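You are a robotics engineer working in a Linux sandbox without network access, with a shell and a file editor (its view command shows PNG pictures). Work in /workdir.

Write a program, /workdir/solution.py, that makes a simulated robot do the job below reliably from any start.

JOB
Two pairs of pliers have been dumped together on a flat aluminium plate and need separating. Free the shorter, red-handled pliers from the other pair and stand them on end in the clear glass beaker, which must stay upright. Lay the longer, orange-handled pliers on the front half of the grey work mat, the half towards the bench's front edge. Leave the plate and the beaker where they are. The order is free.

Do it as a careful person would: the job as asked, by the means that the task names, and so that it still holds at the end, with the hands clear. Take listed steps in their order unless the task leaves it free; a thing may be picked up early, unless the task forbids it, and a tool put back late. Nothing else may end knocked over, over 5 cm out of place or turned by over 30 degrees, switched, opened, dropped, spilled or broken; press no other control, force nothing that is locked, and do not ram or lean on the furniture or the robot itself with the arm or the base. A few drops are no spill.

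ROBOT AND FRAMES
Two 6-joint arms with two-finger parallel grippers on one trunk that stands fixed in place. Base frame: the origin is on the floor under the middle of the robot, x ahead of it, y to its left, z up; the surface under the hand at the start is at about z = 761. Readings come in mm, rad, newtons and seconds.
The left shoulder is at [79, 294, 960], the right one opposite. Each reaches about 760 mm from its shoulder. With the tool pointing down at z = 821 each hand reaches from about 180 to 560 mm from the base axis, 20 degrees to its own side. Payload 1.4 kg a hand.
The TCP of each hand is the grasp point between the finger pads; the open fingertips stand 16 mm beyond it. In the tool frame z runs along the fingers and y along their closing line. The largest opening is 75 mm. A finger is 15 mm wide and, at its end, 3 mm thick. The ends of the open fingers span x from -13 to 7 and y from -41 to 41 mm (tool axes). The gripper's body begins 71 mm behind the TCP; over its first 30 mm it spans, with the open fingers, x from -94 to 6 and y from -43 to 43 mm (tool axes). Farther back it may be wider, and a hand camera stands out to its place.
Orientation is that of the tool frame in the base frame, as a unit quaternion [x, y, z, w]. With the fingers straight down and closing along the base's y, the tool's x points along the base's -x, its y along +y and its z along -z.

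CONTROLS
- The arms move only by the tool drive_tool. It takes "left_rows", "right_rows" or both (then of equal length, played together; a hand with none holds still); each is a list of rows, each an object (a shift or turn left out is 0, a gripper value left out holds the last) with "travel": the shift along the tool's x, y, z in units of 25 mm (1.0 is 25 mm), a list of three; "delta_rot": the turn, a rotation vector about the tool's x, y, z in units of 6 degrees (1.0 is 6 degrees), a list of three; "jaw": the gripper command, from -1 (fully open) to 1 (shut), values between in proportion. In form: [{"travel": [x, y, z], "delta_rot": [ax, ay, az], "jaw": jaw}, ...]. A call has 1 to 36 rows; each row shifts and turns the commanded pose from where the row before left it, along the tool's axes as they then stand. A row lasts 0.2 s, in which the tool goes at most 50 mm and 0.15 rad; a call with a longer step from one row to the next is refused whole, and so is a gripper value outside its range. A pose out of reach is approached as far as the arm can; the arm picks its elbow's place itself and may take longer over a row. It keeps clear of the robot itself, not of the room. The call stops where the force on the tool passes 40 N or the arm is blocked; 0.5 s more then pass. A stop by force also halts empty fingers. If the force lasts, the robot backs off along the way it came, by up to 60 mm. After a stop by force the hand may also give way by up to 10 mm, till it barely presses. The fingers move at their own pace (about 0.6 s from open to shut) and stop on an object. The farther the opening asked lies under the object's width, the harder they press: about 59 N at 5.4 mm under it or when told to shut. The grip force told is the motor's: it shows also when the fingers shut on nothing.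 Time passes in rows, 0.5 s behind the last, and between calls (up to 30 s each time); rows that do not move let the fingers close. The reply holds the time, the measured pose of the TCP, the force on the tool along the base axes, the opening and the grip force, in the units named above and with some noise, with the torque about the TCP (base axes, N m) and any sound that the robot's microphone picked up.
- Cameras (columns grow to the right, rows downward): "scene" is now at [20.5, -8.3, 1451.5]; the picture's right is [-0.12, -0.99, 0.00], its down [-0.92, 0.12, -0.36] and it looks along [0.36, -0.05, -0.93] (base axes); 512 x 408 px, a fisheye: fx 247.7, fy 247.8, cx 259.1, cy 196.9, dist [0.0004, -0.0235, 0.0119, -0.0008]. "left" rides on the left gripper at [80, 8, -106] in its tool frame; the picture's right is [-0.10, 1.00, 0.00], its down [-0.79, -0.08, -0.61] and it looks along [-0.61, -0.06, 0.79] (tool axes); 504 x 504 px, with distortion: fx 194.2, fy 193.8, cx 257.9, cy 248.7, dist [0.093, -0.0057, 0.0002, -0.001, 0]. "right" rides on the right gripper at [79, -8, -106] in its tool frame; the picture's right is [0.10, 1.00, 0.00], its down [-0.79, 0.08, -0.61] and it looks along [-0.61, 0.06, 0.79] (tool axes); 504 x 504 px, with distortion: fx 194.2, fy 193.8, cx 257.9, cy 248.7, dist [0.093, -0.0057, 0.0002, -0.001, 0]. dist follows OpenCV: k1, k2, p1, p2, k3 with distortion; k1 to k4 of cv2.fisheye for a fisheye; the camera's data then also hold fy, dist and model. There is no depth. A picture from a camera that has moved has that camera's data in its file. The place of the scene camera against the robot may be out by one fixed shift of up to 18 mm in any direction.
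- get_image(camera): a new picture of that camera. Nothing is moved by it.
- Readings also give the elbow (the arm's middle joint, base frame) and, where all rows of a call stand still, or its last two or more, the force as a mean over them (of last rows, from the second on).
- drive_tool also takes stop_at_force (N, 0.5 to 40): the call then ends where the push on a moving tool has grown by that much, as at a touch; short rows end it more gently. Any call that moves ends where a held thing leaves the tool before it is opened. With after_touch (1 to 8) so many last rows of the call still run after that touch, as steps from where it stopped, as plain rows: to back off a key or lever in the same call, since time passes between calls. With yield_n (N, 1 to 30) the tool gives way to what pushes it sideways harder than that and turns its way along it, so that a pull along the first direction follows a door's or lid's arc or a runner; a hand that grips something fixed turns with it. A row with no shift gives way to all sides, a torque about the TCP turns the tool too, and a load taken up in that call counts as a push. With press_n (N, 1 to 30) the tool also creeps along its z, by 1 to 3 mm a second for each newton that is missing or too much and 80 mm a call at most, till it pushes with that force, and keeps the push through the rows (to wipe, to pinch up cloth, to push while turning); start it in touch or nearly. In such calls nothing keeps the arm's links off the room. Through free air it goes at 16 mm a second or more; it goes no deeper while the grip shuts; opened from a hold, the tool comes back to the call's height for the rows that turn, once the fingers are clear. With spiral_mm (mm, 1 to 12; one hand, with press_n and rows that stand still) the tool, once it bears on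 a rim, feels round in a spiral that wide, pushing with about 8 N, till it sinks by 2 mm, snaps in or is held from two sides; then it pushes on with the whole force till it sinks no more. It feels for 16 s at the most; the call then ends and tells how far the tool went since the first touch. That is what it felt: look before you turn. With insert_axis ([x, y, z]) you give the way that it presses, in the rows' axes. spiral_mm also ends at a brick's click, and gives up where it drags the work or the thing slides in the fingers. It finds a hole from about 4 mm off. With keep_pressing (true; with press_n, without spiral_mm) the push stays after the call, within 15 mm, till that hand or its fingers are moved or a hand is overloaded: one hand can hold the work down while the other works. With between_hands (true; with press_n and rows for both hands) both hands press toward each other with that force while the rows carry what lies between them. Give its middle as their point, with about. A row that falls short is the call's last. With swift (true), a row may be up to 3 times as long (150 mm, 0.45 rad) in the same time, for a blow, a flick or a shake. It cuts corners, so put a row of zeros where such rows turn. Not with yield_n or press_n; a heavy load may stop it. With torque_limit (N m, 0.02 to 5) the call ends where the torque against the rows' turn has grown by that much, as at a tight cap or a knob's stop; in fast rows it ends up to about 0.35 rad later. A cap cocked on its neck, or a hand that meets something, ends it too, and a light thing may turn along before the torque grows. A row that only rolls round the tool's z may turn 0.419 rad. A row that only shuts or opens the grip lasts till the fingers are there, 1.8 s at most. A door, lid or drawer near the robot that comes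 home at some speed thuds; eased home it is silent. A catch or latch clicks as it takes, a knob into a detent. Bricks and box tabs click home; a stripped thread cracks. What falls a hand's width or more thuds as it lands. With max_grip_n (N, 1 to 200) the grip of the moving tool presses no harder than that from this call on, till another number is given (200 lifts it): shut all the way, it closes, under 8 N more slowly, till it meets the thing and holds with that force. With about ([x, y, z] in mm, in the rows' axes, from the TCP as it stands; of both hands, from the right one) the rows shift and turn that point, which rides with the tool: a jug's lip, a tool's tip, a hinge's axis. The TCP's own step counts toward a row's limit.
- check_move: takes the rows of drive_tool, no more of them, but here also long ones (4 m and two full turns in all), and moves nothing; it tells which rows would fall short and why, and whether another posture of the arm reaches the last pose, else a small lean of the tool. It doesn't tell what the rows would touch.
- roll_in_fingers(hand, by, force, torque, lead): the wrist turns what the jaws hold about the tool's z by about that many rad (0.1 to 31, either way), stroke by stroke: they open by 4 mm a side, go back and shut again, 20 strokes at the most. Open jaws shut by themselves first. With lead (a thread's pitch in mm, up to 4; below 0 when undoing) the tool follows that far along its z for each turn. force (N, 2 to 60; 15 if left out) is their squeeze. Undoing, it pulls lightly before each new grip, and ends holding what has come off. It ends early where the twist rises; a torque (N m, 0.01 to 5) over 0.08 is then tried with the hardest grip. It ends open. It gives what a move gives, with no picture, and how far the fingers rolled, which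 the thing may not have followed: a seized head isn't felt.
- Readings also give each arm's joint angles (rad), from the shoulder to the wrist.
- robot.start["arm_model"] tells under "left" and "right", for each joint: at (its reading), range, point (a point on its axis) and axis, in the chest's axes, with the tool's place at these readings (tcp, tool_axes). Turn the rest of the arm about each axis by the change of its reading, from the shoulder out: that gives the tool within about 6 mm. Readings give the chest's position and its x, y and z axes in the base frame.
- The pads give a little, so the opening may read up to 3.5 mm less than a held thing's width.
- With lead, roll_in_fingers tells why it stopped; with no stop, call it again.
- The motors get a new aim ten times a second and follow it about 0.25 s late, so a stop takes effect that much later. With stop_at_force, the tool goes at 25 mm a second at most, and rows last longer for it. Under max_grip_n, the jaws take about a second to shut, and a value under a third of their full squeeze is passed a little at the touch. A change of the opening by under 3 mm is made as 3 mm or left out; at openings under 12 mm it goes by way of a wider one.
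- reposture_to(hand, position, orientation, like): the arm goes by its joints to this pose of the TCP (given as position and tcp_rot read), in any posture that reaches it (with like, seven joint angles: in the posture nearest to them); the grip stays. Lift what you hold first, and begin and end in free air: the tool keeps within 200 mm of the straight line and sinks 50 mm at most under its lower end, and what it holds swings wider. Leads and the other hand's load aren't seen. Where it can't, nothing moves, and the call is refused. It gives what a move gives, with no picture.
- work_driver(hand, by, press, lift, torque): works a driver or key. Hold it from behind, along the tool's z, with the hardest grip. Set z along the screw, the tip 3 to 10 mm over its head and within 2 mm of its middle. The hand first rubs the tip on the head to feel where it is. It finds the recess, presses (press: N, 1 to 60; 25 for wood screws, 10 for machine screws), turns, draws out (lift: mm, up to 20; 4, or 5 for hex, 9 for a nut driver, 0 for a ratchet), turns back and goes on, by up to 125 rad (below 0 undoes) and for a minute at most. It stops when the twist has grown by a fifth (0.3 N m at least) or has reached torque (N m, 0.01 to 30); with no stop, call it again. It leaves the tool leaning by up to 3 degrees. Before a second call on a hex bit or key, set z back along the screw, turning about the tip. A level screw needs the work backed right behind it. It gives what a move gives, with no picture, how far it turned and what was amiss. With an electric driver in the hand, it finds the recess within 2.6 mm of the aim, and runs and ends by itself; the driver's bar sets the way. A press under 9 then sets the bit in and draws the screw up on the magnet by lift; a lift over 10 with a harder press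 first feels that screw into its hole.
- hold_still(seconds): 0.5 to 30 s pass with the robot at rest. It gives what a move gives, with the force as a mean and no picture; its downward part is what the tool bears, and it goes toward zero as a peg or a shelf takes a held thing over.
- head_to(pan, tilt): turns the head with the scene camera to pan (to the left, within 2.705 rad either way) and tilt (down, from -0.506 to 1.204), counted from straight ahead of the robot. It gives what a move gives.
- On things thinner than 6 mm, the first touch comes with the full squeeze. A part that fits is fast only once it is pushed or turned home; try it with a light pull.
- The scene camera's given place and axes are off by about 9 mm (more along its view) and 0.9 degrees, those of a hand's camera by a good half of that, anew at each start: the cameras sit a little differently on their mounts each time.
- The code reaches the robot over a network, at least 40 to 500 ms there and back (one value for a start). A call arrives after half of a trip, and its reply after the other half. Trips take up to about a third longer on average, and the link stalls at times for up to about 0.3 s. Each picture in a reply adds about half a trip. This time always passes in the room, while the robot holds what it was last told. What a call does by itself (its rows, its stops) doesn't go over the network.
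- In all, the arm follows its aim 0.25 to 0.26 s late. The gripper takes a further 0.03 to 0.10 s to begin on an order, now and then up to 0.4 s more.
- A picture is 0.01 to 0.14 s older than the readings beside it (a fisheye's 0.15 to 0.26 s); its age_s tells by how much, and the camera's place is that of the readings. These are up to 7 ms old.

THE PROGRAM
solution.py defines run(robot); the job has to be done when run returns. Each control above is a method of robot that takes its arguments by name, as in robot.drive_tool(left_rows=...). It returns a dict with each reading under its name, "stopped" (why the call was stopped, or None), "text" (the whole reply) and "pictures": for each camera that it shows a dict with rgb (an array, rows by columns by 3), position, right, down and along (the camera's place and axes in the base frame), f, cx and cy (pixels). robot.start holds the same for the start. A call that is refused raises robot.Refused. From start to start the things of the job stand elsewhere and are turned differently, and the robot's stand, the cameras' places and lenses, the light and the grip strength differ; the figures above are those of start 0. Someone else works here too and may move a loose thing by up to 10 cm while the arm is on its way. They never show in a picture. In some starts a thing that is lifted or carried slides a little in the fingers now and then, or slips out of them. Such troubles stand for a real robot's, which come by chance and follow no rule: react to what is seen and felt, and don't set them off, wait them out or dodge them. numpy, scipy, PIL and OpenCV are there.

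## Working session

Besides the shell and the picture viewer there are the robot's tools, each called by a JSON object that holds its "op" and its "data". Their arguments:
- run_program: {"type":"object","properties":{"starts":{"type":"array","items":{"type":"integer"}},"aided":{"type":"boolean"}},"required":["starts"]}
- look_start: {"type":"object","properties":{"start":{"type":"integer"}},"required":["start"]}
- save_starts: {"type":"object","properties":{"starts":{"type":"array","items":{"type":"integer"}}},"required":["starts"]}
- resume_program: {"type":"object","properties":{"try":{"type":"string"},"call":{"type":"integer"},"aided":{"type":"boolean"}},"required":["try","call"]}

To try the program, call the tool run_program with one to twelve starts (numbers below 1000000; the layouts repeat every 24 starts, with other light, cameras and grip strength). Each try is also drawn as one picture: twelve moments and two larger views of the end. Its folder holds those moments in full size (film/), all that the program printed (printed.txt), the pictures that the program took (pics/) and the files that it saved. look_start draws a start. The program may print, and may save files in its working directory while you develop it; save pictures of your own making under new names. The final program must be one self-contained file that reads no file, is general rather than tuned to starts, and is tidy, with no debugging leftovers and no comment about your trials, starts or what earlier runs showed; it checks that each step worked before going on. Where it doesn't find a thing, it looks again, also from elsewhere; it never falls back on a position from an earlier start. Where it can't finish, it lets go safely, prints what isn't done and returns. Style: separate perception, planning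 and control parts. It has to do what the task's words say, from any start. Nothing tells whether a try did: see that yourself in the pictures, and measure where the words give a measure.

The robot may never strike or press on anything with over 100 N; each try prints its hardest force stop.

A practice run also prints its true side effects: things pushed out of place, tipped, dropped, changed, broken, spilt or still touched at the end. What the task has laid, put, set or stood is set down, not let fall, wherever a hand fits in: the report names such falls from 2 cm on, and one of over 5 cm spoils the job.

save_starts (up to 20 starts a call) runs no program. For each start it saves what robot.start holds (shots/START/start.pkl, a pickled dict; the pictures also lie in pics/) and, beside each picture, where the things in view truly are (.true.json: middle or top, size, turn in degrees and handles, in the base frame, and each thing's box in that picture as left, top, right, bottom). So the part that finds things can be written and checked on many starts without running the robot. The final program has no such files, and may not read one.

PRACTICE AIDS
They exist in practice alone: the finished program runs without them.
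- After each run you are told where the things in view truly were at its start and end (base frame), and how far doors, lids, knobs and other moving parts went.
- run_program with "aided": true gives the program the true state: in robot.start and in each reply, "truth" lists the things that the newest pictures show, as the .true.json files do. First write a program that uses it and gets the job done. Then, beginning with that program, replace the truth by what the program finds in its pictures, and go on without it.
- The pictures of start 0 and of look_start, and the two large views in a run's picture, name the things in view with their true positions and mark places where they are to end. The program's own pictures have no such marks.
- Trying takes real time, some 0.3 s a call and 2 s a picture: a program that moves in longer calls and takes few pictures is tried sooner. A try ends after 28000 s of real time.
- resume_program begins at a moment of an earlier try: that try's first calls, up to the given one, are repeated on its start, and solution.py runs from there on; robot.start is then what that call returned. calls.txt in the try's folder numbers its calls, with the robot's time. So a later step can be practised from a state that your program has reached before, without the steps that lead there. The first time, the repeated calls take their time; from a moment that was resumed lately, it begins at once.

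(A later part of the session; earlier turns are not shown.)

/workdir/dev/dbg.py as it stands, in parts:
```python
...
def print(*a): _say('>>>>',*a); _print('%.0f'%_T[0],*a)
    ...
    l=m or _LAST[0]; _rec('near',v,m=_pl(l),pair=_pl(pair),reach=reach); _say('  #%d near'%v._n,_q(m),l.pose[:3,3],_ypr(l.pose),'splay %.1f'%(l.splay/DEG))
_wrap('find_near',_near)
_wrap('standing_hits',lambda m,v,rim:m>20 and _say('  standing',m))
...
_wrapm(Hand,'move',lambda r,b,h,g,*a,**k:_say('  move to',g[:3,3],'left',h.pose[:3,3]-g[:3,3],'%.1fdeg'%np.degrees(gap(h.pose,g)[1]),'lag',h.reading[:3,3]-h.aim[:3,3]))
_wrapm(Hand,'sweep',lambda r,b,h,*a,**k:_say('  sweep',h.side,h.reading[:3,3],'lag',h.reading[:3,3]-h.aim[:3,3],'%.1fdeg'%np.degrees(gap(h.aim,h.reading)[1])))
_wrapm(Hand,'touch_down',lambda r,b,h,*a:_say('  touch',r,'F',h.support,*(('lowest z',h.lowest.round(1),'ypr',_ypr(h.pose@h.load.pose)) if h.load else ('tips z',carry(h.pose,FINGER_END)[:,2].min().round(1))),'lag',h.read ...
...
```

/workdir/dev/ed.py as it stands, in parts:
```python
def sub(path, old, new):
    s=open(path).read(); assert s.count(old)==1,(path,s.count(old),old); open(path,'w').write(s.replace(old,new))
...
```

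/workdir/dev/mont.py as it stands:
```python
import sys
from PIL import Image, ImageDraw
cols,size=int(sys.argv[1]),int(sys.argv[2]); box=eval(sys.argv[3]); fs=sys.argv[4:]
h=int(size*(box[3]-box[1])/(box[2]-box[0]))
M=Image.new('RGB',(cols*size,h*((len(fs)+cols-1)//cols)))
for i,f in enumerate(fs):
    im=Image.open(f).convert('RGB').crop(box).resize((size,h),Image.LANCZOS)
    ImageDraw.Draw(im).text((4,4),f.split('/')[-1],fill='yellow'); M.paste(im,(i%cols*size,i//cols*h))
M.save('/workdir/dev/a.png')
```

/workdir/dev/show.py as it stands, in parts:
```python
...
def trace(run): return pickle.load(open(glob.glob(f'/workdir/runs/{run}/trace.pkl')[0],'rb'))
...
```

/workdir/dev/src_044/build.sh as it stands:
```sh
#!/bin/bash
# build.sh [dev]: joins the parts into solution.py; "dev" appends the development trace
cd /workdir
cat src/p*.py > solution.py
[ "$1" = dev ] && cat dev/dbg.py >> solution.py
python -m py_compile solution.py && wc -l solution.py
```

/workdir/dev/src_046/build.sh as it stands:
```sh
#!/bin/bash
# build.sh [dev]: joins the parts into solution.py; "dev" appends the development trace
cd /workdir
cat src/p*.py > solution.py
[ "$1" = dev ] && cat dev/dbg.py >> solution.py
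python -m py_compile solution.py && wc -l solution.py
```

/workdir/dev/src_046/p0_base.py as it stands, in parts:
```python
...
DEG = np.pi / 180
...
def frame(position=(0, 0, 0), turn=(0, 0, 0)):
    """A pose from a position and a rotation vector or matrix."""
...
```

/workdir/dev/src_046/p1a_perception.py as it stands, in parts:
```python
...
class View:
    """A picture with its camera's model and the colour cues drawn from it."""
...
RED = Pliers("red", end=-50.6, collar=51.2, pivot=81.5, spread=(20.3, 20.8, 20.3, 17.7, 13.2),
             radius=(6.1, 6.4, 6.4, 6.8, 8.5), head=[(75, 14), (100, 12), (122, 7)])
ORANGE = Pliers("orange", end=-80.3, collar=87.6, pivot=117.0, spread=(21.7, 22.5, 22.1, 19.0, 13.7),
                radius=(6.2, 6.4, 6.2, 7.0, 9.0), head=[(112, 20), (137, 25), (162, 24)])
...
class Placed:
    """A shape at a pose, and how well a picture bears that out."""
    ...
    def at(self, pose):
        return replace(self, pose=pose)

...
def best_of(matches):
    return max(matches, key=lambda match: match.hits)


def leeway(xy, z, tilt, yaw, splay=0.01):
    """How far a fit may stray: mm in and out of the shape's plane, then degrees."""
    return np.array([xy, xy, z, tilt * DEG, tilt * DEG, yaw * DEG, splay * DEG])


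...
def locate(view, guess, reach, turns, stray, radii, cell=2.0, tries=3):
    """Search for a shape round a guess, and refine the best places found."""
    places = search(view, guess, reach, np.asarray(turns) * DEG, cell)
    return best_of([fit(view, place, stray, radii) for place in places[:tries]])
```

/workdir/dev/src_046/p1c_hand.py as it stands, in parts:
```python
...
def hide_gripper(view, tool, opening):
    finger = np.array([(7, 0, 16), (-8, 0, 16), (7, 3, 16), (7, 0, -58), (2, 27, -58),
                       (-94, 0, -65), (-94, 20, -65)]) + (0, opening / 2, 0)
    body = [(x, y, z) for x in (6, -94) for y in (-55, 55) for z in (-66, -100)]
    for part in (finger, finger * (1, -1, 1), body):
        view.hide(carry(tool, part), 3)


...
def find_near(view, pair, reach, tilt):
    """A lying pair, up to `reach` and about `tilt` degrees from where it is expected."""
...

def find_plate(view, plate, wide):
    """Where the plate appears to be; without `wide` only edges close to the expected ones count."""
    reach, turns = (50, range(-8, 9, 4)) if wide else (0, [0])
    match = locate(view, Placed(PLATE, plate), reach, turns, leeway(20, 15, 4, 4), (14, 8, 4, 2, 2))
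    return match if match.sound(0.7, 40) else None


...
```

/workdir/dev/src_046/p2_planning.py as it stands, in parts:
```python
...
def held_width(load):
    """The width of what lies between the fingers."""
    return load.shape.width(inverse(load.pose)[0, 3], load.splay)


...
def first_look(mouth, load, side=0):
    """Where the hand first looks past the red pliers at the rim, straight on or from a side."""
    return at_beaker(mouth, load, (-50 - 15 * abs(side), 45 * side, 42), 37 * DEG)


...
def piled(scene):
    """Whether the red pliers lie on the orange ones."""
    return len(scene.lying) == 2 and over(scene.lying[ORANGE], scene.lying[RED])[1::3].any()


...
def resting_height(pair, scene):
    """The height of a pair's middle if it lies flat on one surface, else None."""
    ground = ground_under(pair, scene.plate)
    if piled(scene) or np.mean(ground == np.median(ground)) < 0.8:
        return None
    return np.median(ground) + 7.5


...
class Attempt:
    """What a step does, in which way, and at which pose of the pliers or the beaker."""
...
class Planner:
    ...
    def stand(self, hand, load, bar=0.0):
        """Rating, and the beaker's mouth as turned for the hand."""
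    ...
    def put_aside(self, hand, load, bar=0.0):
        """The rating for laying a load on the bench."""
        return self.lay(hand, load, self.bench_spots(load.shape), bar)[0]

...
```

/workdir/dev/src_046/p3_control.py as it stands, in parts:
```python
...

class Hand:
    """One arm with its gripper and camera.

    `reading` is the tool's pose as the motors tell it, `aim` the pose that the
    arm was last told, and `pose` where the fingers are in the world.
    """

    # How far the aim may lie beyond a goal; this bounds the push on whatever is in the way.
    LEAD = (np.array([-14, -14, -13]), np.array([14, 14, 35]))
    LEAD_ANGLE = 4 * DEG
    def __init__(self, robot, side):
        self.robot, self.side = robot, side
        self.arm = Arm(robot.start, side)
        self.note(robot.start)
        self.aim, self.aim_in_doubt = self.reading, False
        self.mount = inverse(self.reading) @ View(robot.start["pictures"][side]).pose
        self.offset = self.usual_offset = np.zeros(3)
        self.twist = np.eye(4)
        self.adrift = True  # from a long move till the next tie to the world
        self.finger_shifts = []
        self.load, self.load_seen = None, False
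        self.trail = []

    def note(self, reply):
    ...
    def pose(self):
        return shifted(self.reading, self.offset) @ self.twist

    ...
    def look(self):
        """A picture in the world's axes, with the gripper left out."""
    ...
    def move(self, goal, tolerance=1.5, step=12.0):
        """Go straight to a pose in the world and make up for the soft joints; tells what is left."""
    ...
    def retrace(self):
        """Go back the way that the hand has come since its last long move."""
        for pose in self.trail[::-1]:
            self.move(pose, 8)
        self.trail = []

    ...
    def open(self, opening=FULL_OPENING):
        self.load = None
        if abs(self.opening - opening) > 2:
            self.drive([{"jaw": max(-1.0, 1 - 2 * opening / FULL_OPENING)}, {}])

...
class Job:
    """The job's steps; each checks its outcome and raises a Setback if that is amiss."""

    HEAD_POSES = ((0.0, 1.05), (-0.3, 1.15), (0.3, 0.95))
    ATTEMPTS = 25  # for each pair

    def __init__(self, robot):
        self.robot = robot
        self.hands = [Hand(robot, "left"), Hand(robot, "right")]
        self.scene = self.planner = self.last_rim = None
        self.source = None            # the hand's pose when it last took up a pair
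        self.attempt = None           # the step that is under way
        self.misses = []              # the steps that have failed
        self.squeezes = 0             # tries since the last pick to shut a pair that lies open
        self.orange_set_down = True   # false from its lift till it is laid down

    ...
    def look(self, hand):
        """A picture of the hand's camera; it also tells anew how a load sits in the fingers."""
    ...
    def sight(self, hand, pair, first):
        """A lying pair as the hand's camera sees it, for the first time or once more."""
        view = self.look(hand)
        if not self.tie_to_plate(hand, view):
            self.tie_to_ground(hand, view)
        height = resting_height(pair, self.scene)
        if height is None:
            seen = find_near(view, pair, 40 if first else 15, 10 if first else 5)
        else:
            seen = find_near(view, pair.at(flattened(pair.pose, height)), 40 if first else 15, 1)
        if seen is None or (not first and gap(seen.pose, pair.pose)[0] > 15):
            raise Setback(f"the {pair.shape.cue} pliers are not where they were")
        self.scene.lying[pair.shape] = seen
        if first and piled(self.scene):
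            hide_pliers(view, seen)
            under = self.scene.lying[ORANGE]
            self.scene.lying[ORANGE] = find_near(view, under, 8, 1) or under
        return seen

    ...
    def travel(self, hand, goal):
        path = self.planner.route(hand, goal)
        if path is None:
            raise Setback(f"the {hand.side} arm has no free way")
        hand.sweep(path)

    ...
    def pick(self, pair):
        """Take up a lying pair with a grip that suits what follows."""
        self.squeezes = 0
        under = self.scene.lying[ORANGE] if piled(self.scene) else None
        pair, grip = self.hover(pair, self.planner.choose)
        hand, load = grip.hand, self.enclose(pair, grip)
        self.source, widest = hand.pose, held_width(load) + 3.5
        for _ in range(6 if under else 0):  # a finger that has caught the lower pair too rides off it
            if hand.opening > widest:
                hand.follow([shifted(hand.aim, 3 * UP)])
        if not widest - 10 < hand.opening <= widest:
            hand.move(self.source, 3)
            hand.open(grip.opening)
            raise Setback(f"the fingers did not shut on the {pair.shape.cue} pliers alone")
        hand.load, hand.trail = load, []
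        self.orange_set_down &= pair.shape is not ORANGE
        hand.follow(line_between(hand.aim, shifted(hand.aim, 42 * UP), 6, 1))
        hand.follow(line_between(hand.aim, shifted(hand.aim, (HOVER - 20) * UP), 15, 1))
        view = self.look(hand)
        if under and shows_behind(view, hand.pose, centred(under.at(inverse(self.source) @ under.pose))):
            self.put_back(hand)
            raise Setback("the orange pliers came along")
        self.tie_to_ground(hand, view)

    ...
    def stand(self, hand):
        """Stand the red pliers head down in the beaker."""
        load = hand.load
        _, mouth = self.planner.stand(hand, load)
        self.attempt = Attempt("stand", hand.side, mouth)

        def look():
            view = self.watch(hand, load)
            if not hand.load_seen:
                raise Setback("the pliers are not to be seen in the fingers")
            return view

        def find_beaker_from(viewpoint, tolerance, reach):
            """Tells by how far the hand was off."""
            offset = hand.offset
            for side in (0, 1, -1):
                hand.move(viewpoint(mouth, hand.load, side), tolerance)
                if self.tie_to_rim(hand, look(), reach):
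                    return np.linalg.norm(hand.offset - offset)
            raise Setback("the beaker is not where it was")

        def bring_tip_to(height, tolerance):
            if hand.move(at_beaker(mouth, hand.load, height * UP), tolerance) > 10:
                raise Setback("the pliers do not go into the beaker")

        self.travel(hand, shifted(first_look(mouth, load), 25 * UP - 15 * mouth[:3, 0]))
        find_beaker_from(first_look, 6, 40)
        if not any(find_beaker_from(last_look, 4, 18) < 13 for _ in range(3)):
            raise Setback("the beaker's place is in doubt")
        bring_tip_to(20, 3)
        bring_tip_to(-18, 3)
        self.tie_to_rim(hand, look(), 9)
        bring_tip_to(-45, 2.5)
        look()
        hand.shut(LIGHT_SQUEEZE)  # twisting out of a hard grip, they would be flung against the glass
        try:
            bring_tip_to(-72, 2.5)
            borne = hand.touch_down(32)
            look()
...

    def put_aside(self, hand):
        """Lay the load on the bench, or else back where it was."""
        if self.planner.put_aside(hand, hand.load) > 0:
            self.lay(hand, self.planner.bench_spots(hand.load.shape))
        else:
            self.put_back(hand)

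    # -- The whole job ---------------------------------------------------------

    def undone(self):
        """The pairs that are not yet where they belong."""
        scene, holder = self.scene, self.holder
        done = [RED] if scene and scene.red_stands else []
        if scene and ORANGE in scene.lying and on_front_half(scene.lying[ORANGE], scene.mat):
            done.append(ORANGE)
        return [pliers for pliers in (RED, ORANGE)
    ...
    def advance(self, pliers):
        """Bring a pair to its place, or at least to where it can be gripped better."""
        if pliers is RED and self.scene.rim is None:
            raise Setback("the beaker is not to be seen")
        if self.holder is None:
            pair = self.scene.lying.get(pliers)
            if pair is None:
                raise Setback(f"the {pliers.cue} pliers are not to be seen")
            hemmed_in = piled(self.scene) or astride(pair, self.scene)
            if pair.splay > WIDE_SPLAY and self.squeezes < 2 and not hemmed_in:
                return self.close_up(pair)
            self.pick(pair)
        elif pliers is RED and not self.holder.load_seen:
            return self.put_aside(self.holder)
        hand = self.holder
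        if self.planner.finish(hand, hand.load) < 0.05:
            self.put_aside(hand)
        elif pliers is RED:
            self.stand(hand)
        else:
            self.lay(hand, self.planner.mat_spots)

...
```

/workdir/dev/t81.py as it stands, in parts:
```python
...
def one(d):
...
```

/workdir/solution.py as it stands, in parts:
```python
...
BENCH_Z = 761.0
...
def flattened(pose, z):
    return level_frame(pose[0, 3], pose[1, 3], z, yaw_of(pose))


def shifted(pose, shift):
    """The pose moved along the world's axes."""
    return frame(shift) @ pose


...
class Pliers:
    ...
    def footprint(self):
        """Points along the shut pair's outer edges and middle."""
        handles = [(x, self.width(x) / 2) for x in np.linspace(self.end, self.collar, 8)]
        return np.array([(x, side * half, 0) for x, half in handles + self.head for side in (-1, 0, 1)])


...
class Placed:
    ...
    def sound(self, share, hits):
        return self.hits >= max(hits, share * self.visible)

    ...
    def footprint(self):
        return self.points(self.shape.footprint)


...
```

{"op": "resume_program", "data": {"try": "046_start113", "call": 226}}

```text
start 113: the program ran to its end; ended at 474 s after 48 calls; force stops 0; side effects: none; picture: runs/051_start113/film.png
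truly, at the start (base frame, mm): pliers middle [370.0, 135.0, 789.0], turned -91.0 degrees; water pump pliers middle [370.0, 129.0, 777.0], turned -90.0 degrees; grey work mat top [580.0, 265.0, 762.0], turned -90.0 degrees; aluminium cooling plate middle [370.0, 130.0, 765.0], turned -90.0 degrees; lab beaker middle [347.0, -266.0, 808.0], turned -26.0 degrees; big fan flashlight button middle [540.0, 288.0, 910.0], slid to -0.0 (shut 0.0, open 1.0); big fan flashlight middle [573.0, 278.0, 882.0], turned 73.0 degrees; nail brush middle [510.0, -85.0, 778.0], turned -85.0 degrees; solder spool middle [541.0, -196.0, 782.0], turned -60.0 degrees; big fan flashlight tail cap middle [574.0, 278.0, 772.0], turned 73.0 degrees; cotton swab middle [545.0, 5.0, 764.0], turned -10.0 degrees; cotton swab middle [592.0, -94.0, 763.0], turned 4.0 degrees; cotton swab middle [596.0, -72.0, 763.0], turned -3.0 degrees; led board middle [600.0, 15.0, 764.0], turned -90.0 degrees; soldering iron middle [644.0, -280.0, 807.0], turned 0.0 degrees; led board middle [640.0, -170.0, 762.0], turned -10.0 degrees
truly, at the end (base frame, mm): pliers middle [547.0, -129.0, 769.0], turned 54.0 degrees; water pump pliers middle [373.0, 129.0, 777.0], turned -90.0 degrees; grey work mat top [580.0, 265.0, 762.0], turned -90.0 degrees; lab beaker middle [347.0, -266.0, 808.0], turned -26.0 degrees; big fan flashlight cooling fan middle [537.0, 289.0, 940.0], turned to -0.0 degrees (shut 0.0, open 360.0); big fan flashlight button middle [540.0, 288.0, 910.0], slid to -0.0 (shut 0.0, open 1.0); big fan flashlight middle [573.0, 278.0, 882.0], turned 73.0 degrees; alcohol bottle cap middle [525.0, -635.0, 894.0], turned -80.0 degrees; soldering iron cord middle [543.0, -400.0, 767.0]; battery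 pack middle [570.0, 525.0, 816.0], turned 60.0 degrees; battery cell middle [532.0, 606.0, 799.0], turned -90.0 degrees; alcohol bottle middle [525.0, -635.0, 830.0], turned -80.0 degrees; aluminium cooling plate middle [370.0, 130.0, 765.0], turned -90.0 degrees; cell rack middle [515.0, 640.0, 776.0], turned -90.0 degrees; battery cell middle [532.0, 674.0, 799.0], turned -20.0 degrees; big fan flashlight tail cap middle [574.0, 278.0, 772.0], turned 73.0 degrees
truly, parts that move: big fan flashlight button slides from 0 (shut) to 1 (open) mm: -0 at the start, -0 to -0 on the way, -0 at the end; fine tweezers arm turns from 0 (shut) to 2 (open) degrees: -0 at the start, -0 to -0 on the way, -0 at the end; solder station heat dial turns from -120 (shut) to 120 (open) degrees: -120 at the start, -120 to -120 on the way, -120 at the end; charger go key slides from 0 (shut) to 2 (open) mm: -0 at the start, -0 to -0 on the way, -0 at the end; solder station power switch turns from -12 (shut) to 12 (open) degrees: -12 at the start, -12 to -12 on the way, -12 at the end; big fan flashlight cooling fan turns from 0 (shut) to 360 (open) degrees: -0 at the start, -0 to -0 on the way, -0 at the end; hot plate power switch turns from -12 (shut) to 12 (open) degrees: -12 at the start, -12 to -12 on the way, -12 at the end; hot plate plus key slides from 0 (shut) to 2 (open) mm: -0 at the start, -0 to -0 on the way, -0 at the end
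439 Setback: the red pliers have slipped out of the fingers.
463 Setback: no hand has a useful grip on the red pliers.
474 Not done: the red pliers do not stand in the beaker.
474 Not done: the orange pliers do not lie on the mat's front half.
T 474
```

```bash
cd /workdir && sed -E 's/ +/ /g' runs/051_start113/trace.txt | grep -E "SCENE|PICK|near|shut|held|>>>>|touch|STAND|LAY" | cut -c1-170; P=runs/051_start113/pics; python dev/mont.py 3 400 "(150,110,390,260)" $(ls $P/*_scene.png | grep -v /000_ | head -3)
```

```text
385.4 #3 SCENE plate [361.7 105.5] rim [ 344.6 -291.9] stands False {'orange': [366, 146, 776, -90, 0, 94], 'red': [476, -215, 769, 35, 2, 94]}
385.4 PICK red ['handles', 'finish'] None
385.4 PICK red ['handles', 'put_aside'] None
385.4 PICK red ['joint', 'put_aside'] ('0.07', 'right', 82, -1, -9, -0.2, 58)
385.4 PICK red ['head', 'put_aside'] ('0.16', 'right', 106, -1, -21, -0.2, 55)
401.0 #4 near 46/57 [ 470.4 -205.6 769.2] [44.2 -0.3 0.1] splay 2.9
401.0 PICK red ['handles', 'finish'] None
401.0 PICK red ['handles', 'put_aside'] ('0.19', 'right', 12, -1, -10, 0.0, 74)
401.0 PICK red ['joint', 'put_aside'] None
401.0 PICK red ['head', 'put_aside'] None
405.7 #5 near 78/94 [ 471.7 -204.5 769.5] [43.3 -0.5 0.1] splay 2.2
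405.7 PICK red ['handles', 'finish'] None
405.7 PICK red ['handles', 'put_aside'] ('0.23', 'right', 12, -1, -10, 0.0, 74)
405.7 PICK red ['joint', 'put_aside'] None
405.7 PICK red ['head', 'put_aside'] None
409.9 #6 near 71/94 [ 477.1 -197.4 770.8] [44.6 -0.9 0.1] splay 2.3
415.3 #7 near 76/94 [ 482.5 -190.3 770.2] [44.4 -0.8 0.1] splay 2.2
420.9 #8 near 67/90 [ 488.8 -187.5 770.2] [44.1 -0.2 -0. ] splay 2.5
430.0 touch True F 4.0 tips z 763.9 lag [ 2.8 2. 10.5]
431.6 shut 47.1 fingers 4 [-2.3 2.3 5.8]
435.7 #9 held 77/79 change [-31.5 2.7 7. ] [ -4.4 -17.2 1.4] grip at [37.5 -0. -7.7] splay 0.4
435.7 LAY 1.02 (array([ 369., -125., 769.]), array([-45., 0., 0.]))
438.7 !! drive_tool stopped in row 1 (right hand): the held thing left the tool; the commanded pose is now the measured one | []
438.7 >>>> Setback: the red pliers have slipped out of the fingers.
445.8 #10 SCENE plate [361.7 105. ] rim [ 344.4 -292.3] stands False {'orange': [366, 145, 776, -90, 0, 94], 'red': [516, -174, 769, 53, 0, 71]}
445.8 PICK red ['handles', 'finish'] None
445.8 PICK red ['handles', 'put_aside'] None
445.8 PICK red ['joint', 'put_aside'] ('0.12', 'right', 82, -1, -23, 0.1, 58)
445.8 PICK red ['head', 'put_aside'] None
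463.4 #11 near 56/62 [ 514.6 -174.4 768.3] [54.3 -0.2 0. ] splay 0.4
463.4 PICK red ['handles', 'finish'] None
463.4 PICK red ['handles', 'put_aside'] None
463.4 PICK red ['joint', 'put_aside'] None
463.4 PICK red ['head', 'put_aside'] None
463.4 >>>> Setback: no hand has a useful grip on the red pliers.
473.7 #12 SCENE plate [362.1 104.7] rim [ 345.2 -292.4] stands False {'orange': [366, 145, 775, -90, 0, 94], 'red': [516, -174, 769, 53, 0, 71]}
473.7 >>>> Not done: the red pliers do not stand in the beaker.
473.7 >>>> Not done: the orange pliers do not lie on the mat's front half.
```

View /workdir/dev/a.png

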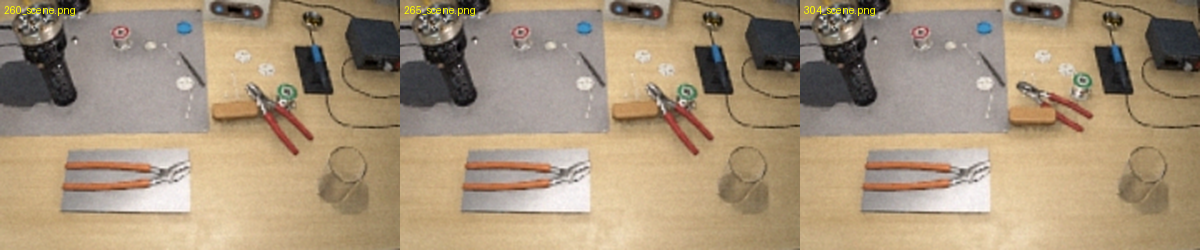

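```bash
cd /workdir; cat > dev/t_lean.py <<'EOF'
import sys,pickle,glob,time
exec(''.join(open(f).read() for f in sorted(glob.glob('/workdir/src/p*.py'))))
np.set_printoptions(precision=0,suppress=True,linewidth=200)
def views(run):
    log=pickle.load(open(run+'/trace.pkl','rb'))['log']; look={}
    for e in log:
        if e['kind']=='look': look[e['n']]=e
        if e['kind']=='near' and e['reach']>8:
            l=look[e['n']]; v=View(e['pic']); v.pose=l['pose']; hide_gripper(v,l['tool'],l['opening']); v.pose=e['pose']
            p=e['pair']; yield e['n'],v,Placed(RED if p['cue']=='red' else ORANGE,p['pose'],p['splay']),e['reach']
def desc(m): return 'None' if m is None else '%d/%d %s pitch %.0f roll %.0f splay %.1f'%(m.hits,m.visible,m.pose[:3,3],np.degrees(np.arcsin(m.pose[2,0])),np.degrees(np.arcsin(m.pose[2,1])),m.splay/DEG)
def leaning(view,pair,reach):
    ms=[]
    for end,pitch in itertools.product((pair.shape.end,pair.shape.tip),(7,14,21)):
        lean=frame((end,0,0),(0,np.sign(end)*pitch*DEG,0))@frame((-end,0,0))
        stray=leeway(8,3,4,5,1.5)
        ms.append(locate(view,pair.at(pair.pose@lean),reach,range(-12,13,4),stray,(8,5,3,2,2)))
    return ms
if __name__=='__main__':
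  for run in sys.argv[1:]:
    for n,v,pair,reach in views('/workdir/runs/'+run):
        if abs(pair.pose[2,3]-769)>1.5 and abs(pair.pose[2,3]-776.5)>0.2: continue
        ms=leaning(v,pair,40)
        print(run[-3:],n,pair.shape.cue[0],'flat',desc(find_near(v,pair,reach,1)),'| lean',[m.hits for m in ms],desc(best_of(ms)))
EOF
python dev/t_lean.py 051_start113 044_start59 | cut -c1-200 | head -24
```

```text
113 4 r flat 46/57 [ 470. -206.  769.] pitch 0 roll 0 splay 2.9 | lean [53, 51, 49, 47, 48, 42] 53/54 [ 467. -210.  775.] pitch 12 roll -1 splay 2.6
113 5 r flat 78/94 [ 472. -205.  770.] pitch 0 roll 0 splay 2.2 | lean [94, 93, 91, 88, 85, 76] 94/94 [ 466. -210.  775.] pitch 13 roll -0 splay 2.1
113 6 r flat 71/94 [ 477. -197.  771.] pitch 1 roll 0 splay 2.3 | lean [91, 89, 89, 78, 83, 47] 91/94 [ 466. -209.  776.] pitch 15 roll 0 splay 2.3
113 7 r flat 76/94 [ 482. -190.  770.] pitch 1 roll 0 splay 2.2 | lean [92, 93, 90, 83, 71, 21] 93/94 [ 465. -208.  775.] pitch 17 roll -0 splay 2.4
113 8 r flat 67/90 [ 489. -187.  770.] pitch 0 roll -0 splay 2.5 | lean [73, 87, 87, 68, 47, 14] 87/89 [ 465. -211.  777.] pitch 17 roll 0 splay 2.4
113 11 r flat 56/62 [ 515. -174.  768.] pitch 0 roll 0 splay 0.4 | lean [53, 52, 51, 52, 45, 47] 53/59 [ 512. -178.  773.] pitch 8 roll 0 splay 0.2
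t59 27 r flat 94/94 [363. 350. 768.] pitch 0 roll -0 splay 0.1 | lean [94, 94, 92, 86, 78, 74] 94/94 [362. 350. 773.] pitch 5 roll -0 splay -0.1
t59 28 r flat 94/94 [362. 351. 769.] pitch -0 roll -0 splay 0.2 | lean [94, 93, 85, 94, 75, 69] 94/94 [362. 351. 772.] pitch 3 roll -1 splay 0.1
t59 29 r flat 93/94 [362. 351. 769.] pitch 0 roll -0 splay 0.2 | lean [94, 93, 83, 82, 74, 63] 94/94 [362. 351. 772.] pitch 3 roll -1 splay 0.1
t59 30 r flat 93/94 [361. 351. 769.] pitch 0 roll -0 splay 0.2 | lean [93, 93, 83, 82, 73, 59] 93/94 [361. 351. 771.] pitch 3 roll -1 splay 0.1
t59 32 r flat 94/94 [348. 366. 769.] pitch 0 roll -0 splay 3.3 | lean [94, 94, 92, 86, 78, 74] 94/94 [348. 365. 773.] pitch 4 roll -1 splay 3.1
t59 33 r flat 93/94 [348. 367. 770.] pitch 0 roll -0 splay 3.4 | lean [94, 93, 87, 94, 75, 68] 94/94 [348. 367. 773.] pitch 3 roll -1 splay 3.2
t59 34 r flat 93/94 [348. 368. 770.] pitch 0 roll -0 splay 3.4 | lean [94, 91, 83, 82, 74, 25] 94/94 [348. 368. 772.] pitch 2 roll -1 splay 3.3
t59 35 r flat 92/94 [348. 368. 770.] pitch 0 roll -0 splay 3.4 | lean [93, 91, 80, 81, 73, 24] 93/94 [348. 368. 772.] pitch 3 roll -1 splay 3.3
t59 43 o flat 92/94 [422. 155. 776.] pitch 0 roll 0 splay 0.3 | lean [89, 76, 69, 76, 68, 66] 89/94 [422. 153. 783.] pitch 4 roll 0 splay 0.0
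t59 44 o flat 85/85 [422. 157. 776.] pitch 0 roll 0 splay 0.1 | lean [81, 74, 67, 74, 64, 55] 81/82 [422. 165. 784.] pitch 6 roll 1 splay -0.1
t59 45 o flat 72/80 [421. 155. 776.] pitch 0 roll 0 splay 0.2 | lean [70, 59, 45, 65, 30, 12] 70/74 [422. 165. 783.] pitch 5 roll 2 splay -0.1
t59 46 o flat 66/78 [421. 155. 776.] pitch 1 roll 0 splay 0.2 | lean [61, 54, 33, 62, 13, 9] 62/69 [422. 169. 793.] pitch -1 roll 3 splay -1.0
t59 47 o flat 63/77 [421. 154. 777.] pitch 1 roll 0 splay 0.2 | lean [58, 48, 30, 56, 11, 9] 58/70 [421. 168. 783.] pitch 5 roll 1 splay -0.1
t59 49 o flat 91/94 [419. 157. 776.] pitch -0 roll 0 splay 0.1 | lean [86, 72, 66, 88, 73, 67] 88/94 [420. 154. 792.] pitch -12 roll -0 splay -0.8
t59 50 o flat 87/94 [417. 158. 776.] pitch 0 roll 0 splay 0.0 | lean [73, 66, 55, 72, 20, 19] 73/94 [417. 157. 781.] pitch 2 roll 1 splay -0.2
t59 51 o flat 81/94 [416. 158. 781.] pitch 2 roll 0 splay -0.1 | lean [80, 66, 52, 70, 49, 22] 80/94 [416. 159. 781.] pitch 5 roll 2 splay -0.0
t59 52 o flat 85/94 [416. 158. 777.] pitch 0 roll 0 splay -0.0 | lean [80, 59, 45, 71, 46, 8] 80/94 [416. 157. 780.] pitch 1 roll 2 splay -0.1
t59 54 o flat 90/90 [418. 159. 775.] pitch 0 roll 0 splay -0.0 | lean [83, 76, 64, 71, 66, 41] 83/90 [418. 159. 780.] pitch 2 roll 1 splay -0.2
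```

```bash
cd /workdir && python - <<'EOF'
exec(open('dev/ed.py').read())
sub('src/p1c_hand.py','''def find_plate(view, plate, wide):''','''def find_propped(view, pair, reach, flat):
    """A pair with one end up on some thing, if that fits clearly better than the flat match."""
    matches = []
    for end, pitch in itertools.product((pair.shape.end, pair.shape.tip), (7, 14, 21)):
        lean = frame((end, 0, 0), (0, np.sign(end) * pitch * DEG, 0)) @ frame((-end, 0, 0))
        matches.append(locate(view, pair.at(pair.pose @ lean), reach, range(-12, 13, 4),
                              leeway(8, 3, 4, 5, 1.5), (8, 5, 3, 2, 2)))
    match = best_of(matches)
    return match if match.sound(0.8, flat.hits + 0.1 * flat.visible if flat else 30) else None


def find_plate(view, plate, wide):''')
sub('src/p2_planning.py','''    if piled(scene) or np.mean(ground == np.median(ground)) < 0.8:
        return None
    return np.median(ground) + 7.5
''','''    propped = abs(pair.pose[2, 0]) > np.sin(8 * DEG)
    if propped or piled(scene) or np.mean(ground == np.median(ground)) < 0.8:
        return None
    return np.median(ground) + 7.5


def among_things(pair, scene):
    """Whether a pair lies so close to other things that it may be propped up on one."""
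    feet = scene.clutter[np.abs(scene.clutter[:, 2] - BENCH_Z - 12) < 5]
    return cKDTree(feet[:, :2]).query(pair.footprint[:, :2])[0].min() < 25
''')
sub('src/p3_control.py','''        height = resting_height(pair, self.scene)
        if height is None:
            seen = find_near(view, pair, 40 if first else 15, 10 if first else 5)
        else:
            seen = find_near(view, pair.at(flattened(pair.pose, height)), 40 if first else 15, 1)
''','''        height, reach = resting_height(pair, self.scene), 40 if first else 15
        if height is None:
            seen = find_near(view, pair, reach, 10 if first else 5)
        else:
            level = pair.at(flattened(pair.pose, height))
            seen = find_near(view, level, reach, 1)
            if among_things(level, self.scene):
                seen = find_propped(view, level, reach, seen) or seen
''')
sub('src/p3_control.py','''class Hand:
''','''class LooseGrip(Slip):
    """The load has rolled toward the fingertips and is about to leave them."""


class Hand:
''')
sub('src/p3_control.py','''        self.load, self.load_seen = None, False
''','''        self.load, self.load_seen = None, False
        self.firm_opening = 0.0  # the opening with which the load was taken up
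''')
sub('src/p3_control.py','''        hand.load, hand.trail = load, []
''','''        hand.load, hand.trail = load, []
        hand.firm_opening = min(hand.opening, held_width(load) + 2)
''')
sub('src/p3_control.py','''    ATTEMPTS = 25  # for each pair
''','''    ATTEMPTS = 25  # for each pair
    REGRIPS = 4    # how often the red pliers are laid down again because of a loose grip
''')
sub('src/p3_control.py','''        self.orange_set_down = True ''','''        self.regrips = 0
        self.orange_set_down = True ''')
sub('src/p3_control.py','''        self.attempt = Attempt("stand", hand.side, mouth)

''','''        self.attempt = Attempt("stand", hand.side, mouth)

        def check_grip():
            if hand.opening < hand.firm_opening - 2 and self.regrips < self.REGRIPS:
                raise LooseGrip("the red pliers have come loose in the fingers")

''')
sub('src/p3_control.py','''            for side in (0, 1, -1):
                hand.move(viewpoint''','''            for side in (0, 1, -1):
                check_grip()
                hand.move(viewpoint''')
sub('src/p3_control.py','''        self.travel(hand, shifted(first_look(mouth, load), 25''','''        check_grip()
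        self.travel(hand, shifted(first_look(mouth, load), 25''')
sub('src/p3_control.py','''        bring_tip_to(20, 3)
''','''        check_grip()
        bring_tip_to(20, 3)
''')
sub('src/p3_control.py','''        elif pliers is RED:
            self.stand(hand)
        else:
''','''        elif pliers is RED:
            self.stand_or_regrip(hand)
        else:
''')
sub('src/p3_control.py','''    # -- The whole job ---''','''    def stand_or_regrip(self, hand):
        """Pliers that sit loosely are not taken over the glass, but laid down to be gripped anew."""
        try:
            self.stand(hand)
        except LooseGrip as setback:
            print(f"Setback: {setback}.")
            hand.retrace()
            self.put_aside(hand)
            self.regrips += 1

    # -- The whole job ---''')
EOF
grep -n "def run" -A3 dev/dbg.py | head; sed -i "s/^_wrap('find_near',_near)/_wrap('find_near',_near)\n_wrap('find_propped',lambda m,v,*a:_say('  #%d propped'%v._n,_q(m),_LAST[0].pose[:3,3],_ypr(_LAST[0].pose)))/" dev/dbg.py
sed -i "s/_say('  sweep',h.side,/_say('  sweep',h.side,h.opening,/" dev/dbg.py
src/build.sh && cat >> solution.py <<'EOF'
FEW=8
_next=Job.next_pair
Job.next_pair=lambda j,a:(lambda p:None if p is ORANGE and not j.holder else p)(_next(j,a))
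EOF
cat dev/dbg.py >> solution.py
```

```text
75:def run(robot):
76-    if 'left' not in robot.start.get('pictures',{}):
77-        robot.start.update({k:v for k,v in robot.hold_still(seconds=.5).items() if k!='pictures'})
78-        robot.start['pictures']={s:robot.get_image(camera=s)['pictures'][s] for s in('left','right')}
1847 solution.py
```

{"op": "resume_program", "data": {"try": "046_start113", "call": 226}}

```text
start 113: the program ran to its end; ended at 708 s after 218 calls; force stops 0; side effects: none; picture: runs/052_start113/film.png
truly, at the start (base frame, mm): pliers middle [370.0, 135.0, 789.0], turned -91.0 degrees; water pump pliers middle [370.0, 129.0, 777.0], turned -90.0 degrees; grey work mat top [580.0, 265.0, 762.0], turned -90.0 degrees; aluminium cooling plate middle [370.0, 130.0, 765.0], turned -90.0 degrees; lab beaker middle [347.0, -266.0, 808.0], turned -26.0 degrees; big fan flashlight button middle [540.0, 288.0, 910.0], slid to -0.0 (shut 0.0, open 1.0); big fan flashlight middle [573.0, 278.0, 882.0], turned 73.0 degrees; nail brush middle [510.0, -85.0, 778.0], turned -85.0 degrees; solder spool middle [541.0, -196.0, 782.0], turned -60.0 degrees; big fan flashlight tail cap middle [574.0, 278.0, 772.0], turned 73.0 degrees; cotton swab middle [545.0, 5.0, 764.0], turned -10.0 degrees; cotton swab middle [592.0, -94.0, 763.0], turned 4.0 degrees; cotton swab middle [596.0, -72.0, 763.0], turned -3.0 degrees; led board middle [600.0, 15.0, 764.0], turned -90.0 degrees; soldering iron middle [644.0, -280.0, 807.0], turned 0.0 degrees; led board middle [640.0, -170.0, 762.0], turned -10.0 degrees
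truly, at the end (base frame, mm): pliers middle [334.0, -265.0, 849.0], turned -20.0 degrees; water pump pliers middle [373.0, 129.0, 777.0], turned -90.0 degrees; grey work mat top [580.0, 265.0, 762.0], turned -90.0 degrees; lab beaker middle [347.0, -268.0, 808.0], turned -26.0 degrees; big fan flashlight cooling fan middle [537.0, 289.0, 940.0], turned to -0.0 degrees (shut 0.0, open 360.0); big fan flashlight button middle [540.0, 288.0, 910.0], slid to -0.0 (shut 0.0, open 1.0); big fan flashlight middle [573.0, 278.0, 882.0], turned 73.0 degrees; alcohol bottle cap middle [525.0, -635.0, 894.0], turned -80.0 degrees; soldering iron cord middle [543.0, -400.0, 767.0]; battery pack middle [570.0, 525.0, 816.0], turned 60.0 degrees; battery cell middle [532.0, 606.0, 799.0], turned -90.0 degrees; alcohol bottle middle [525.0, -635.0, 830.0], turned -80.0 degrees; aluminium cooling plate middle [370.0, 130.0, 765.0], turned -90.0 degrees; cell rack middle [515.0, 640.0, 776.0], turned -90.0 degrees; battery cell middle [532.0, 674.0, 799.0], turned -20.0 degrees; solder spool middle [554.0, -193.0, 782.0], turned -62.0 degrees
truly, parts that move: big fan flashlight button slides from 0 (shut) to 1 (open) mm: -0 at the start, -0 to -0 on the way, -0 at the end; big fan flashlight cooling fan turns from 0 (shut) to 360 (open) degrees: -0 at the start, -0 to -0 on the way, -0 at the end; fine tweezers arm turns from 0 (shut) to 2 (open) degrees: -0 at the start, -0 to -0 on the way, -0 at the end; hot plate power switch turns from -12 (shut) to 12 (open) degrees: -12 at the start, -12 to -12 on the way, -12 at the end; hot plate plus key slides from 0 (shut) to 2 (open) mm: -0 at the start, -0 to -0 on the way, -0 at the end
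422 Setback: the fingers do not get round the red pliers.
435 Setback: no hand has a useful grip on the red pliers.
479 Setback: the fingers do not get round the red pliers.
525 Setback: the fingers do not get round the red pliers.
565 Setback: the fingers do not get round the red pliers.
708 Not done: the orange pliers do not lie on the mat's front half.
T 708
```

```bash
cd /workdir && sed -E 's/ +/ /g' runs/052_start113/trace.txt | grep -E "SCENE|PICK.*\(|near|propped|shut|held|>>>>|touch|STAND|LAY" | sed -E "s/SCENE.*'red'/S/" | cut -c1-130 | head -64
```

```text
385.4 #3 S: [475, -215, 769, 35, 1, 94]}
385.4 PICK red ['handles', 'put_aside'] ('0.03', 'right', -22, -1, 12, 0.0, 75)
385.4 PICK red ['joint', 'put_aside'] ('0.08', 'right', 82, -1, -8, -0.2, 58)
385.4 PICK red ['head', 'put_aside'] ('0.11', 'right', 96, -1, -20, -0.2, 56)
400.4 #4 near 51/68 [ 472.2 -204.3 768.8] [44.7 -0.2 0.1] splay 2.6
400.4 PICK red ['handles', 'put_aside'] ('0.22', 'right', 12, -1, 0, 0.0, 75)
404.7 #5 near 76/94 [ 468.3 -207.8 771.1] [44. -0.8 0. ] splay 2.2
404.7 #5 propped 93/94 [ 466.3 -210.3 774.6] [ 42.6 -12. -0.5]
404.7 PICK red ['handles', 'put_aside'] ('0.37', 'right', 12, -1, 12, 0.0, 75)
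410.0 #6 near 92/94 [ 465.5 -210.8 775.6] [ 42.6 -18.1 -1. ] splay 2.4
412.6 #7 near 90/94 [ 466.3 -211.2 775.5] [ 42.5 -17.5 -1.6] splay 2.4
415.0 #8 near 91/94 [ 466.5 -210.3 774.6] [ 42.4 -17. -1.3] splay 2.4
421.9 touch True F 5.0 tips z 781.7 lag [ 6.7 0.2 16.7]
421.9 >>>> Setback: the fingers do not get round the red pliers.
434.7 #9 S: [477, -215, 769, 35, 2, 94]}
434.7 >>>> Setback: no hand has a useful grip on the red pliers.
441.1 #10 S: [476, -215, 769, 35, 1, 94]}
441.1 PICK red ['head', 'put_aside'] ('0.13', 'right', 106, -1, -20, -0.2, 55)
456.2 #11 near 30/39 [ 470. -209.6 769.4] [43.4 -0.3 0.1] splay 3.8
456.2 PICK red ['handles', 'put_aside'] ('0.22', 'right', 12, -1, 0, 0.0, 75)
460.3 #12 near 78/94 [ 468.9 -208.6 770.9] [43.6 -0.8 0. ] splay 2.4
460.3 #12 propped 93/94 [ 465.6 -212.1 776.6] [ 42.6 -17.3 -0.8]
460.3 PICK red ['handles', 'put_aside'] ('0.40', 'right', 12, -1, 20, 0.0, 74)
460.3 PICK red ['head', 'put_aside'] ('0.16', 'right', 105, -1, -5, -0.2, 55)
466.1 #13 near 94/94 [ 464.7 -211.6 775.4] [ 42.4 -22. -0.8] splay 2.4
468.9 #14 near 89/94 [ 465.5 -211.6 774.5] [ 42.6 -21. -2.1] splay 2.6
471.7 #15 near 89/94 [ 465.6 -210.5 774.6] [ 42.7 -20.4 -2.5] splay 2.6
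478.9 touch True F 5.1 tips z 782.6 lag [ 8.9 -5.8 14.9]
478.9 >>>> Setback: the fingers do not get round the red pliers.
491.7 #16 S: [475, -215, 769, 34, 1, 94]}
491.7 PICK red ['handles', 'put_aside'] ('0.27', 'right', -6, -1, 0, 0.0, 75)
491.7 PICK red ['head', 'put_aside'] ('0.12', 'right', 106, -1, -20, -0.2, 55)
504.2 #17 near 74/94 [ 473.2 -205.3 769.1] [43.2 -0.3 -0. ] splay 1.8
504.2 PICK red ['handles', 'put_aside'] ('0.28', 'right', 12, -1, -10, 0.0, 74)
508.9 #18 near 77/94 [ 481. -193.8 770.6] [43.9 -0.8 0. ] splay 1.8
508.9 #18 propped 94/94 [ 465.8 -209.1 775.6] [ 42.3 -15.9 -0. ]
512.7 #19 near 82/94 [ 466.4 -211.5 778.2] [ 42.1 -15. 0.2] splay 2.1
517.9 #20 near 88/94 [ 465.5 -212.2 780.1] [ 42.3 -14.2 1.4] splay 1.9
524.9 touch True F 7.7 tips z 781.2 lag [ 4.5 -2.3 14.7]
524.9 >>>> Setback: the fingers do not get round the red pliers.
536.7 #21 S: [474, -215, 769, 34, 1, 94]}
536.7 PICK red ['handles', 'put_aside'] ('0.28', 'right', -6, -1, 0, 0.0, 75)
536.7 PICK red ['head', 'put_aside'] ('0.17', 'right', 106, -1, -20, -0.2, 55)
545.5 #22 near 75/94 [ 473.2 -205. 769.2] [43.1 -0.3 0. ] splay 1.7
545.5 PICK red ['handles', 'put_aside'] ('0.24', 'right', 12, -1, -10, 0.0, 74)
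549.3 #23 near 76/94 [ 479.4 -194.8 770.6] [44.4 -0.8 0.1] splay 1.9
549.3 #23 propped 93/94 [ 465.7 -208.9 775.5] [ 42.3 -15.8 0.8]
553.5 #24 near 84/94 [ 466.4 -211.4 778.2] [ 42. -16. 1.4] splay 2.2
558.3 #25 near 90/94 [ 465.5 -212.8 779.9] [ 42.1 -14.6 1.6] splay 1.8
565.1 touch True F 7.3 tips z 781.9 lag [ 5.4 -0.7 15.5]
565.1 >>>> Setback: the fingers do not get round the red pliers.
576.8 #26 S: [474, -216, 769, 34, 1, 93]}
576.8 PICK red ['handles', 'put_aside'] ('0.30', 'right', -6, -1, 0, 0.0, 75)
576.8 PICK red ['head', 'put_aside'] ('0.16', 'right', 106, -1, -20, -0.2, 55)
585.3 #27 near 75/94 [ 473.4 -205.5 769.2] [43. -0.3 0. ] splay 1.8
585.3 PICK red ['handles', 'put_aside'] ('0.16', 'right', 12, -1, 0, 0.0, 75)
589.0 #28 near 73/94 [ 479.1 -197. 769.9] [44. -0.6 0. ] splay 2.0
589.0 #28 propped 93/94 [ 465.2 -211.5 777.2] [ 42.2 -16.8 -0.6]
595.0 #29 near 92/94 [ 466.3 -210.8 777.9] [ 42.5 -14.1 0.4] splay 1.8
597.3 #30 near 93/94 [ 466. -210. 778.2] [ 42.6 -13.3 1.3] splay 1.6
602.1 touch False F 3.5 tips z 764.0 lag [ 2.4 -0.3 9.6]
603.6 shut 52.8 fingers 5 [-2. 2.2 5.5]
607.6 #31 held 69/73 change [0.2 0.1 0.1] [-0.1 -0.2 -0.2] grip at [ 9.2 -0.1 0.8] splay 0.0
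607.6 LAY 1.02 (array([299.5, -68.5, 769. ]), array([120., 0., 0.]))
```

```bash
cd /workdir && sed -i 's/query(pair.footprint\[:, :2\])\[0\].min() < 25/query(pair.footprint[:, :2])[0].min() < 40/' src/p2_planning.py && grep -n "min() < 40" src/p2_planning.py
src/build.sh && cat >> solution.py <<'EOF'
_next=Job.next_pair
Job.next_pair=lambda j,a:(lambda p:None if p is ORANGE and not j.holder else p)(_next(j,a))
_tr=Job.tie_to_rim; _cnt=[0]
def _fake(j,h,v,reach):
    _cnt[0]+=1
    if _cnt[0] in (2,3): h.firm_opening+=3
    return _tr(j,h,v,reach)
Job.tie_to_rim=_fake
EOF
cat dev/dbg.py >> solution.py
```

```text
265:    return cKDTree(feet[:, :2]).query(pair.footprint[:, :2])[0].min() < 40
1847 solution.py
```

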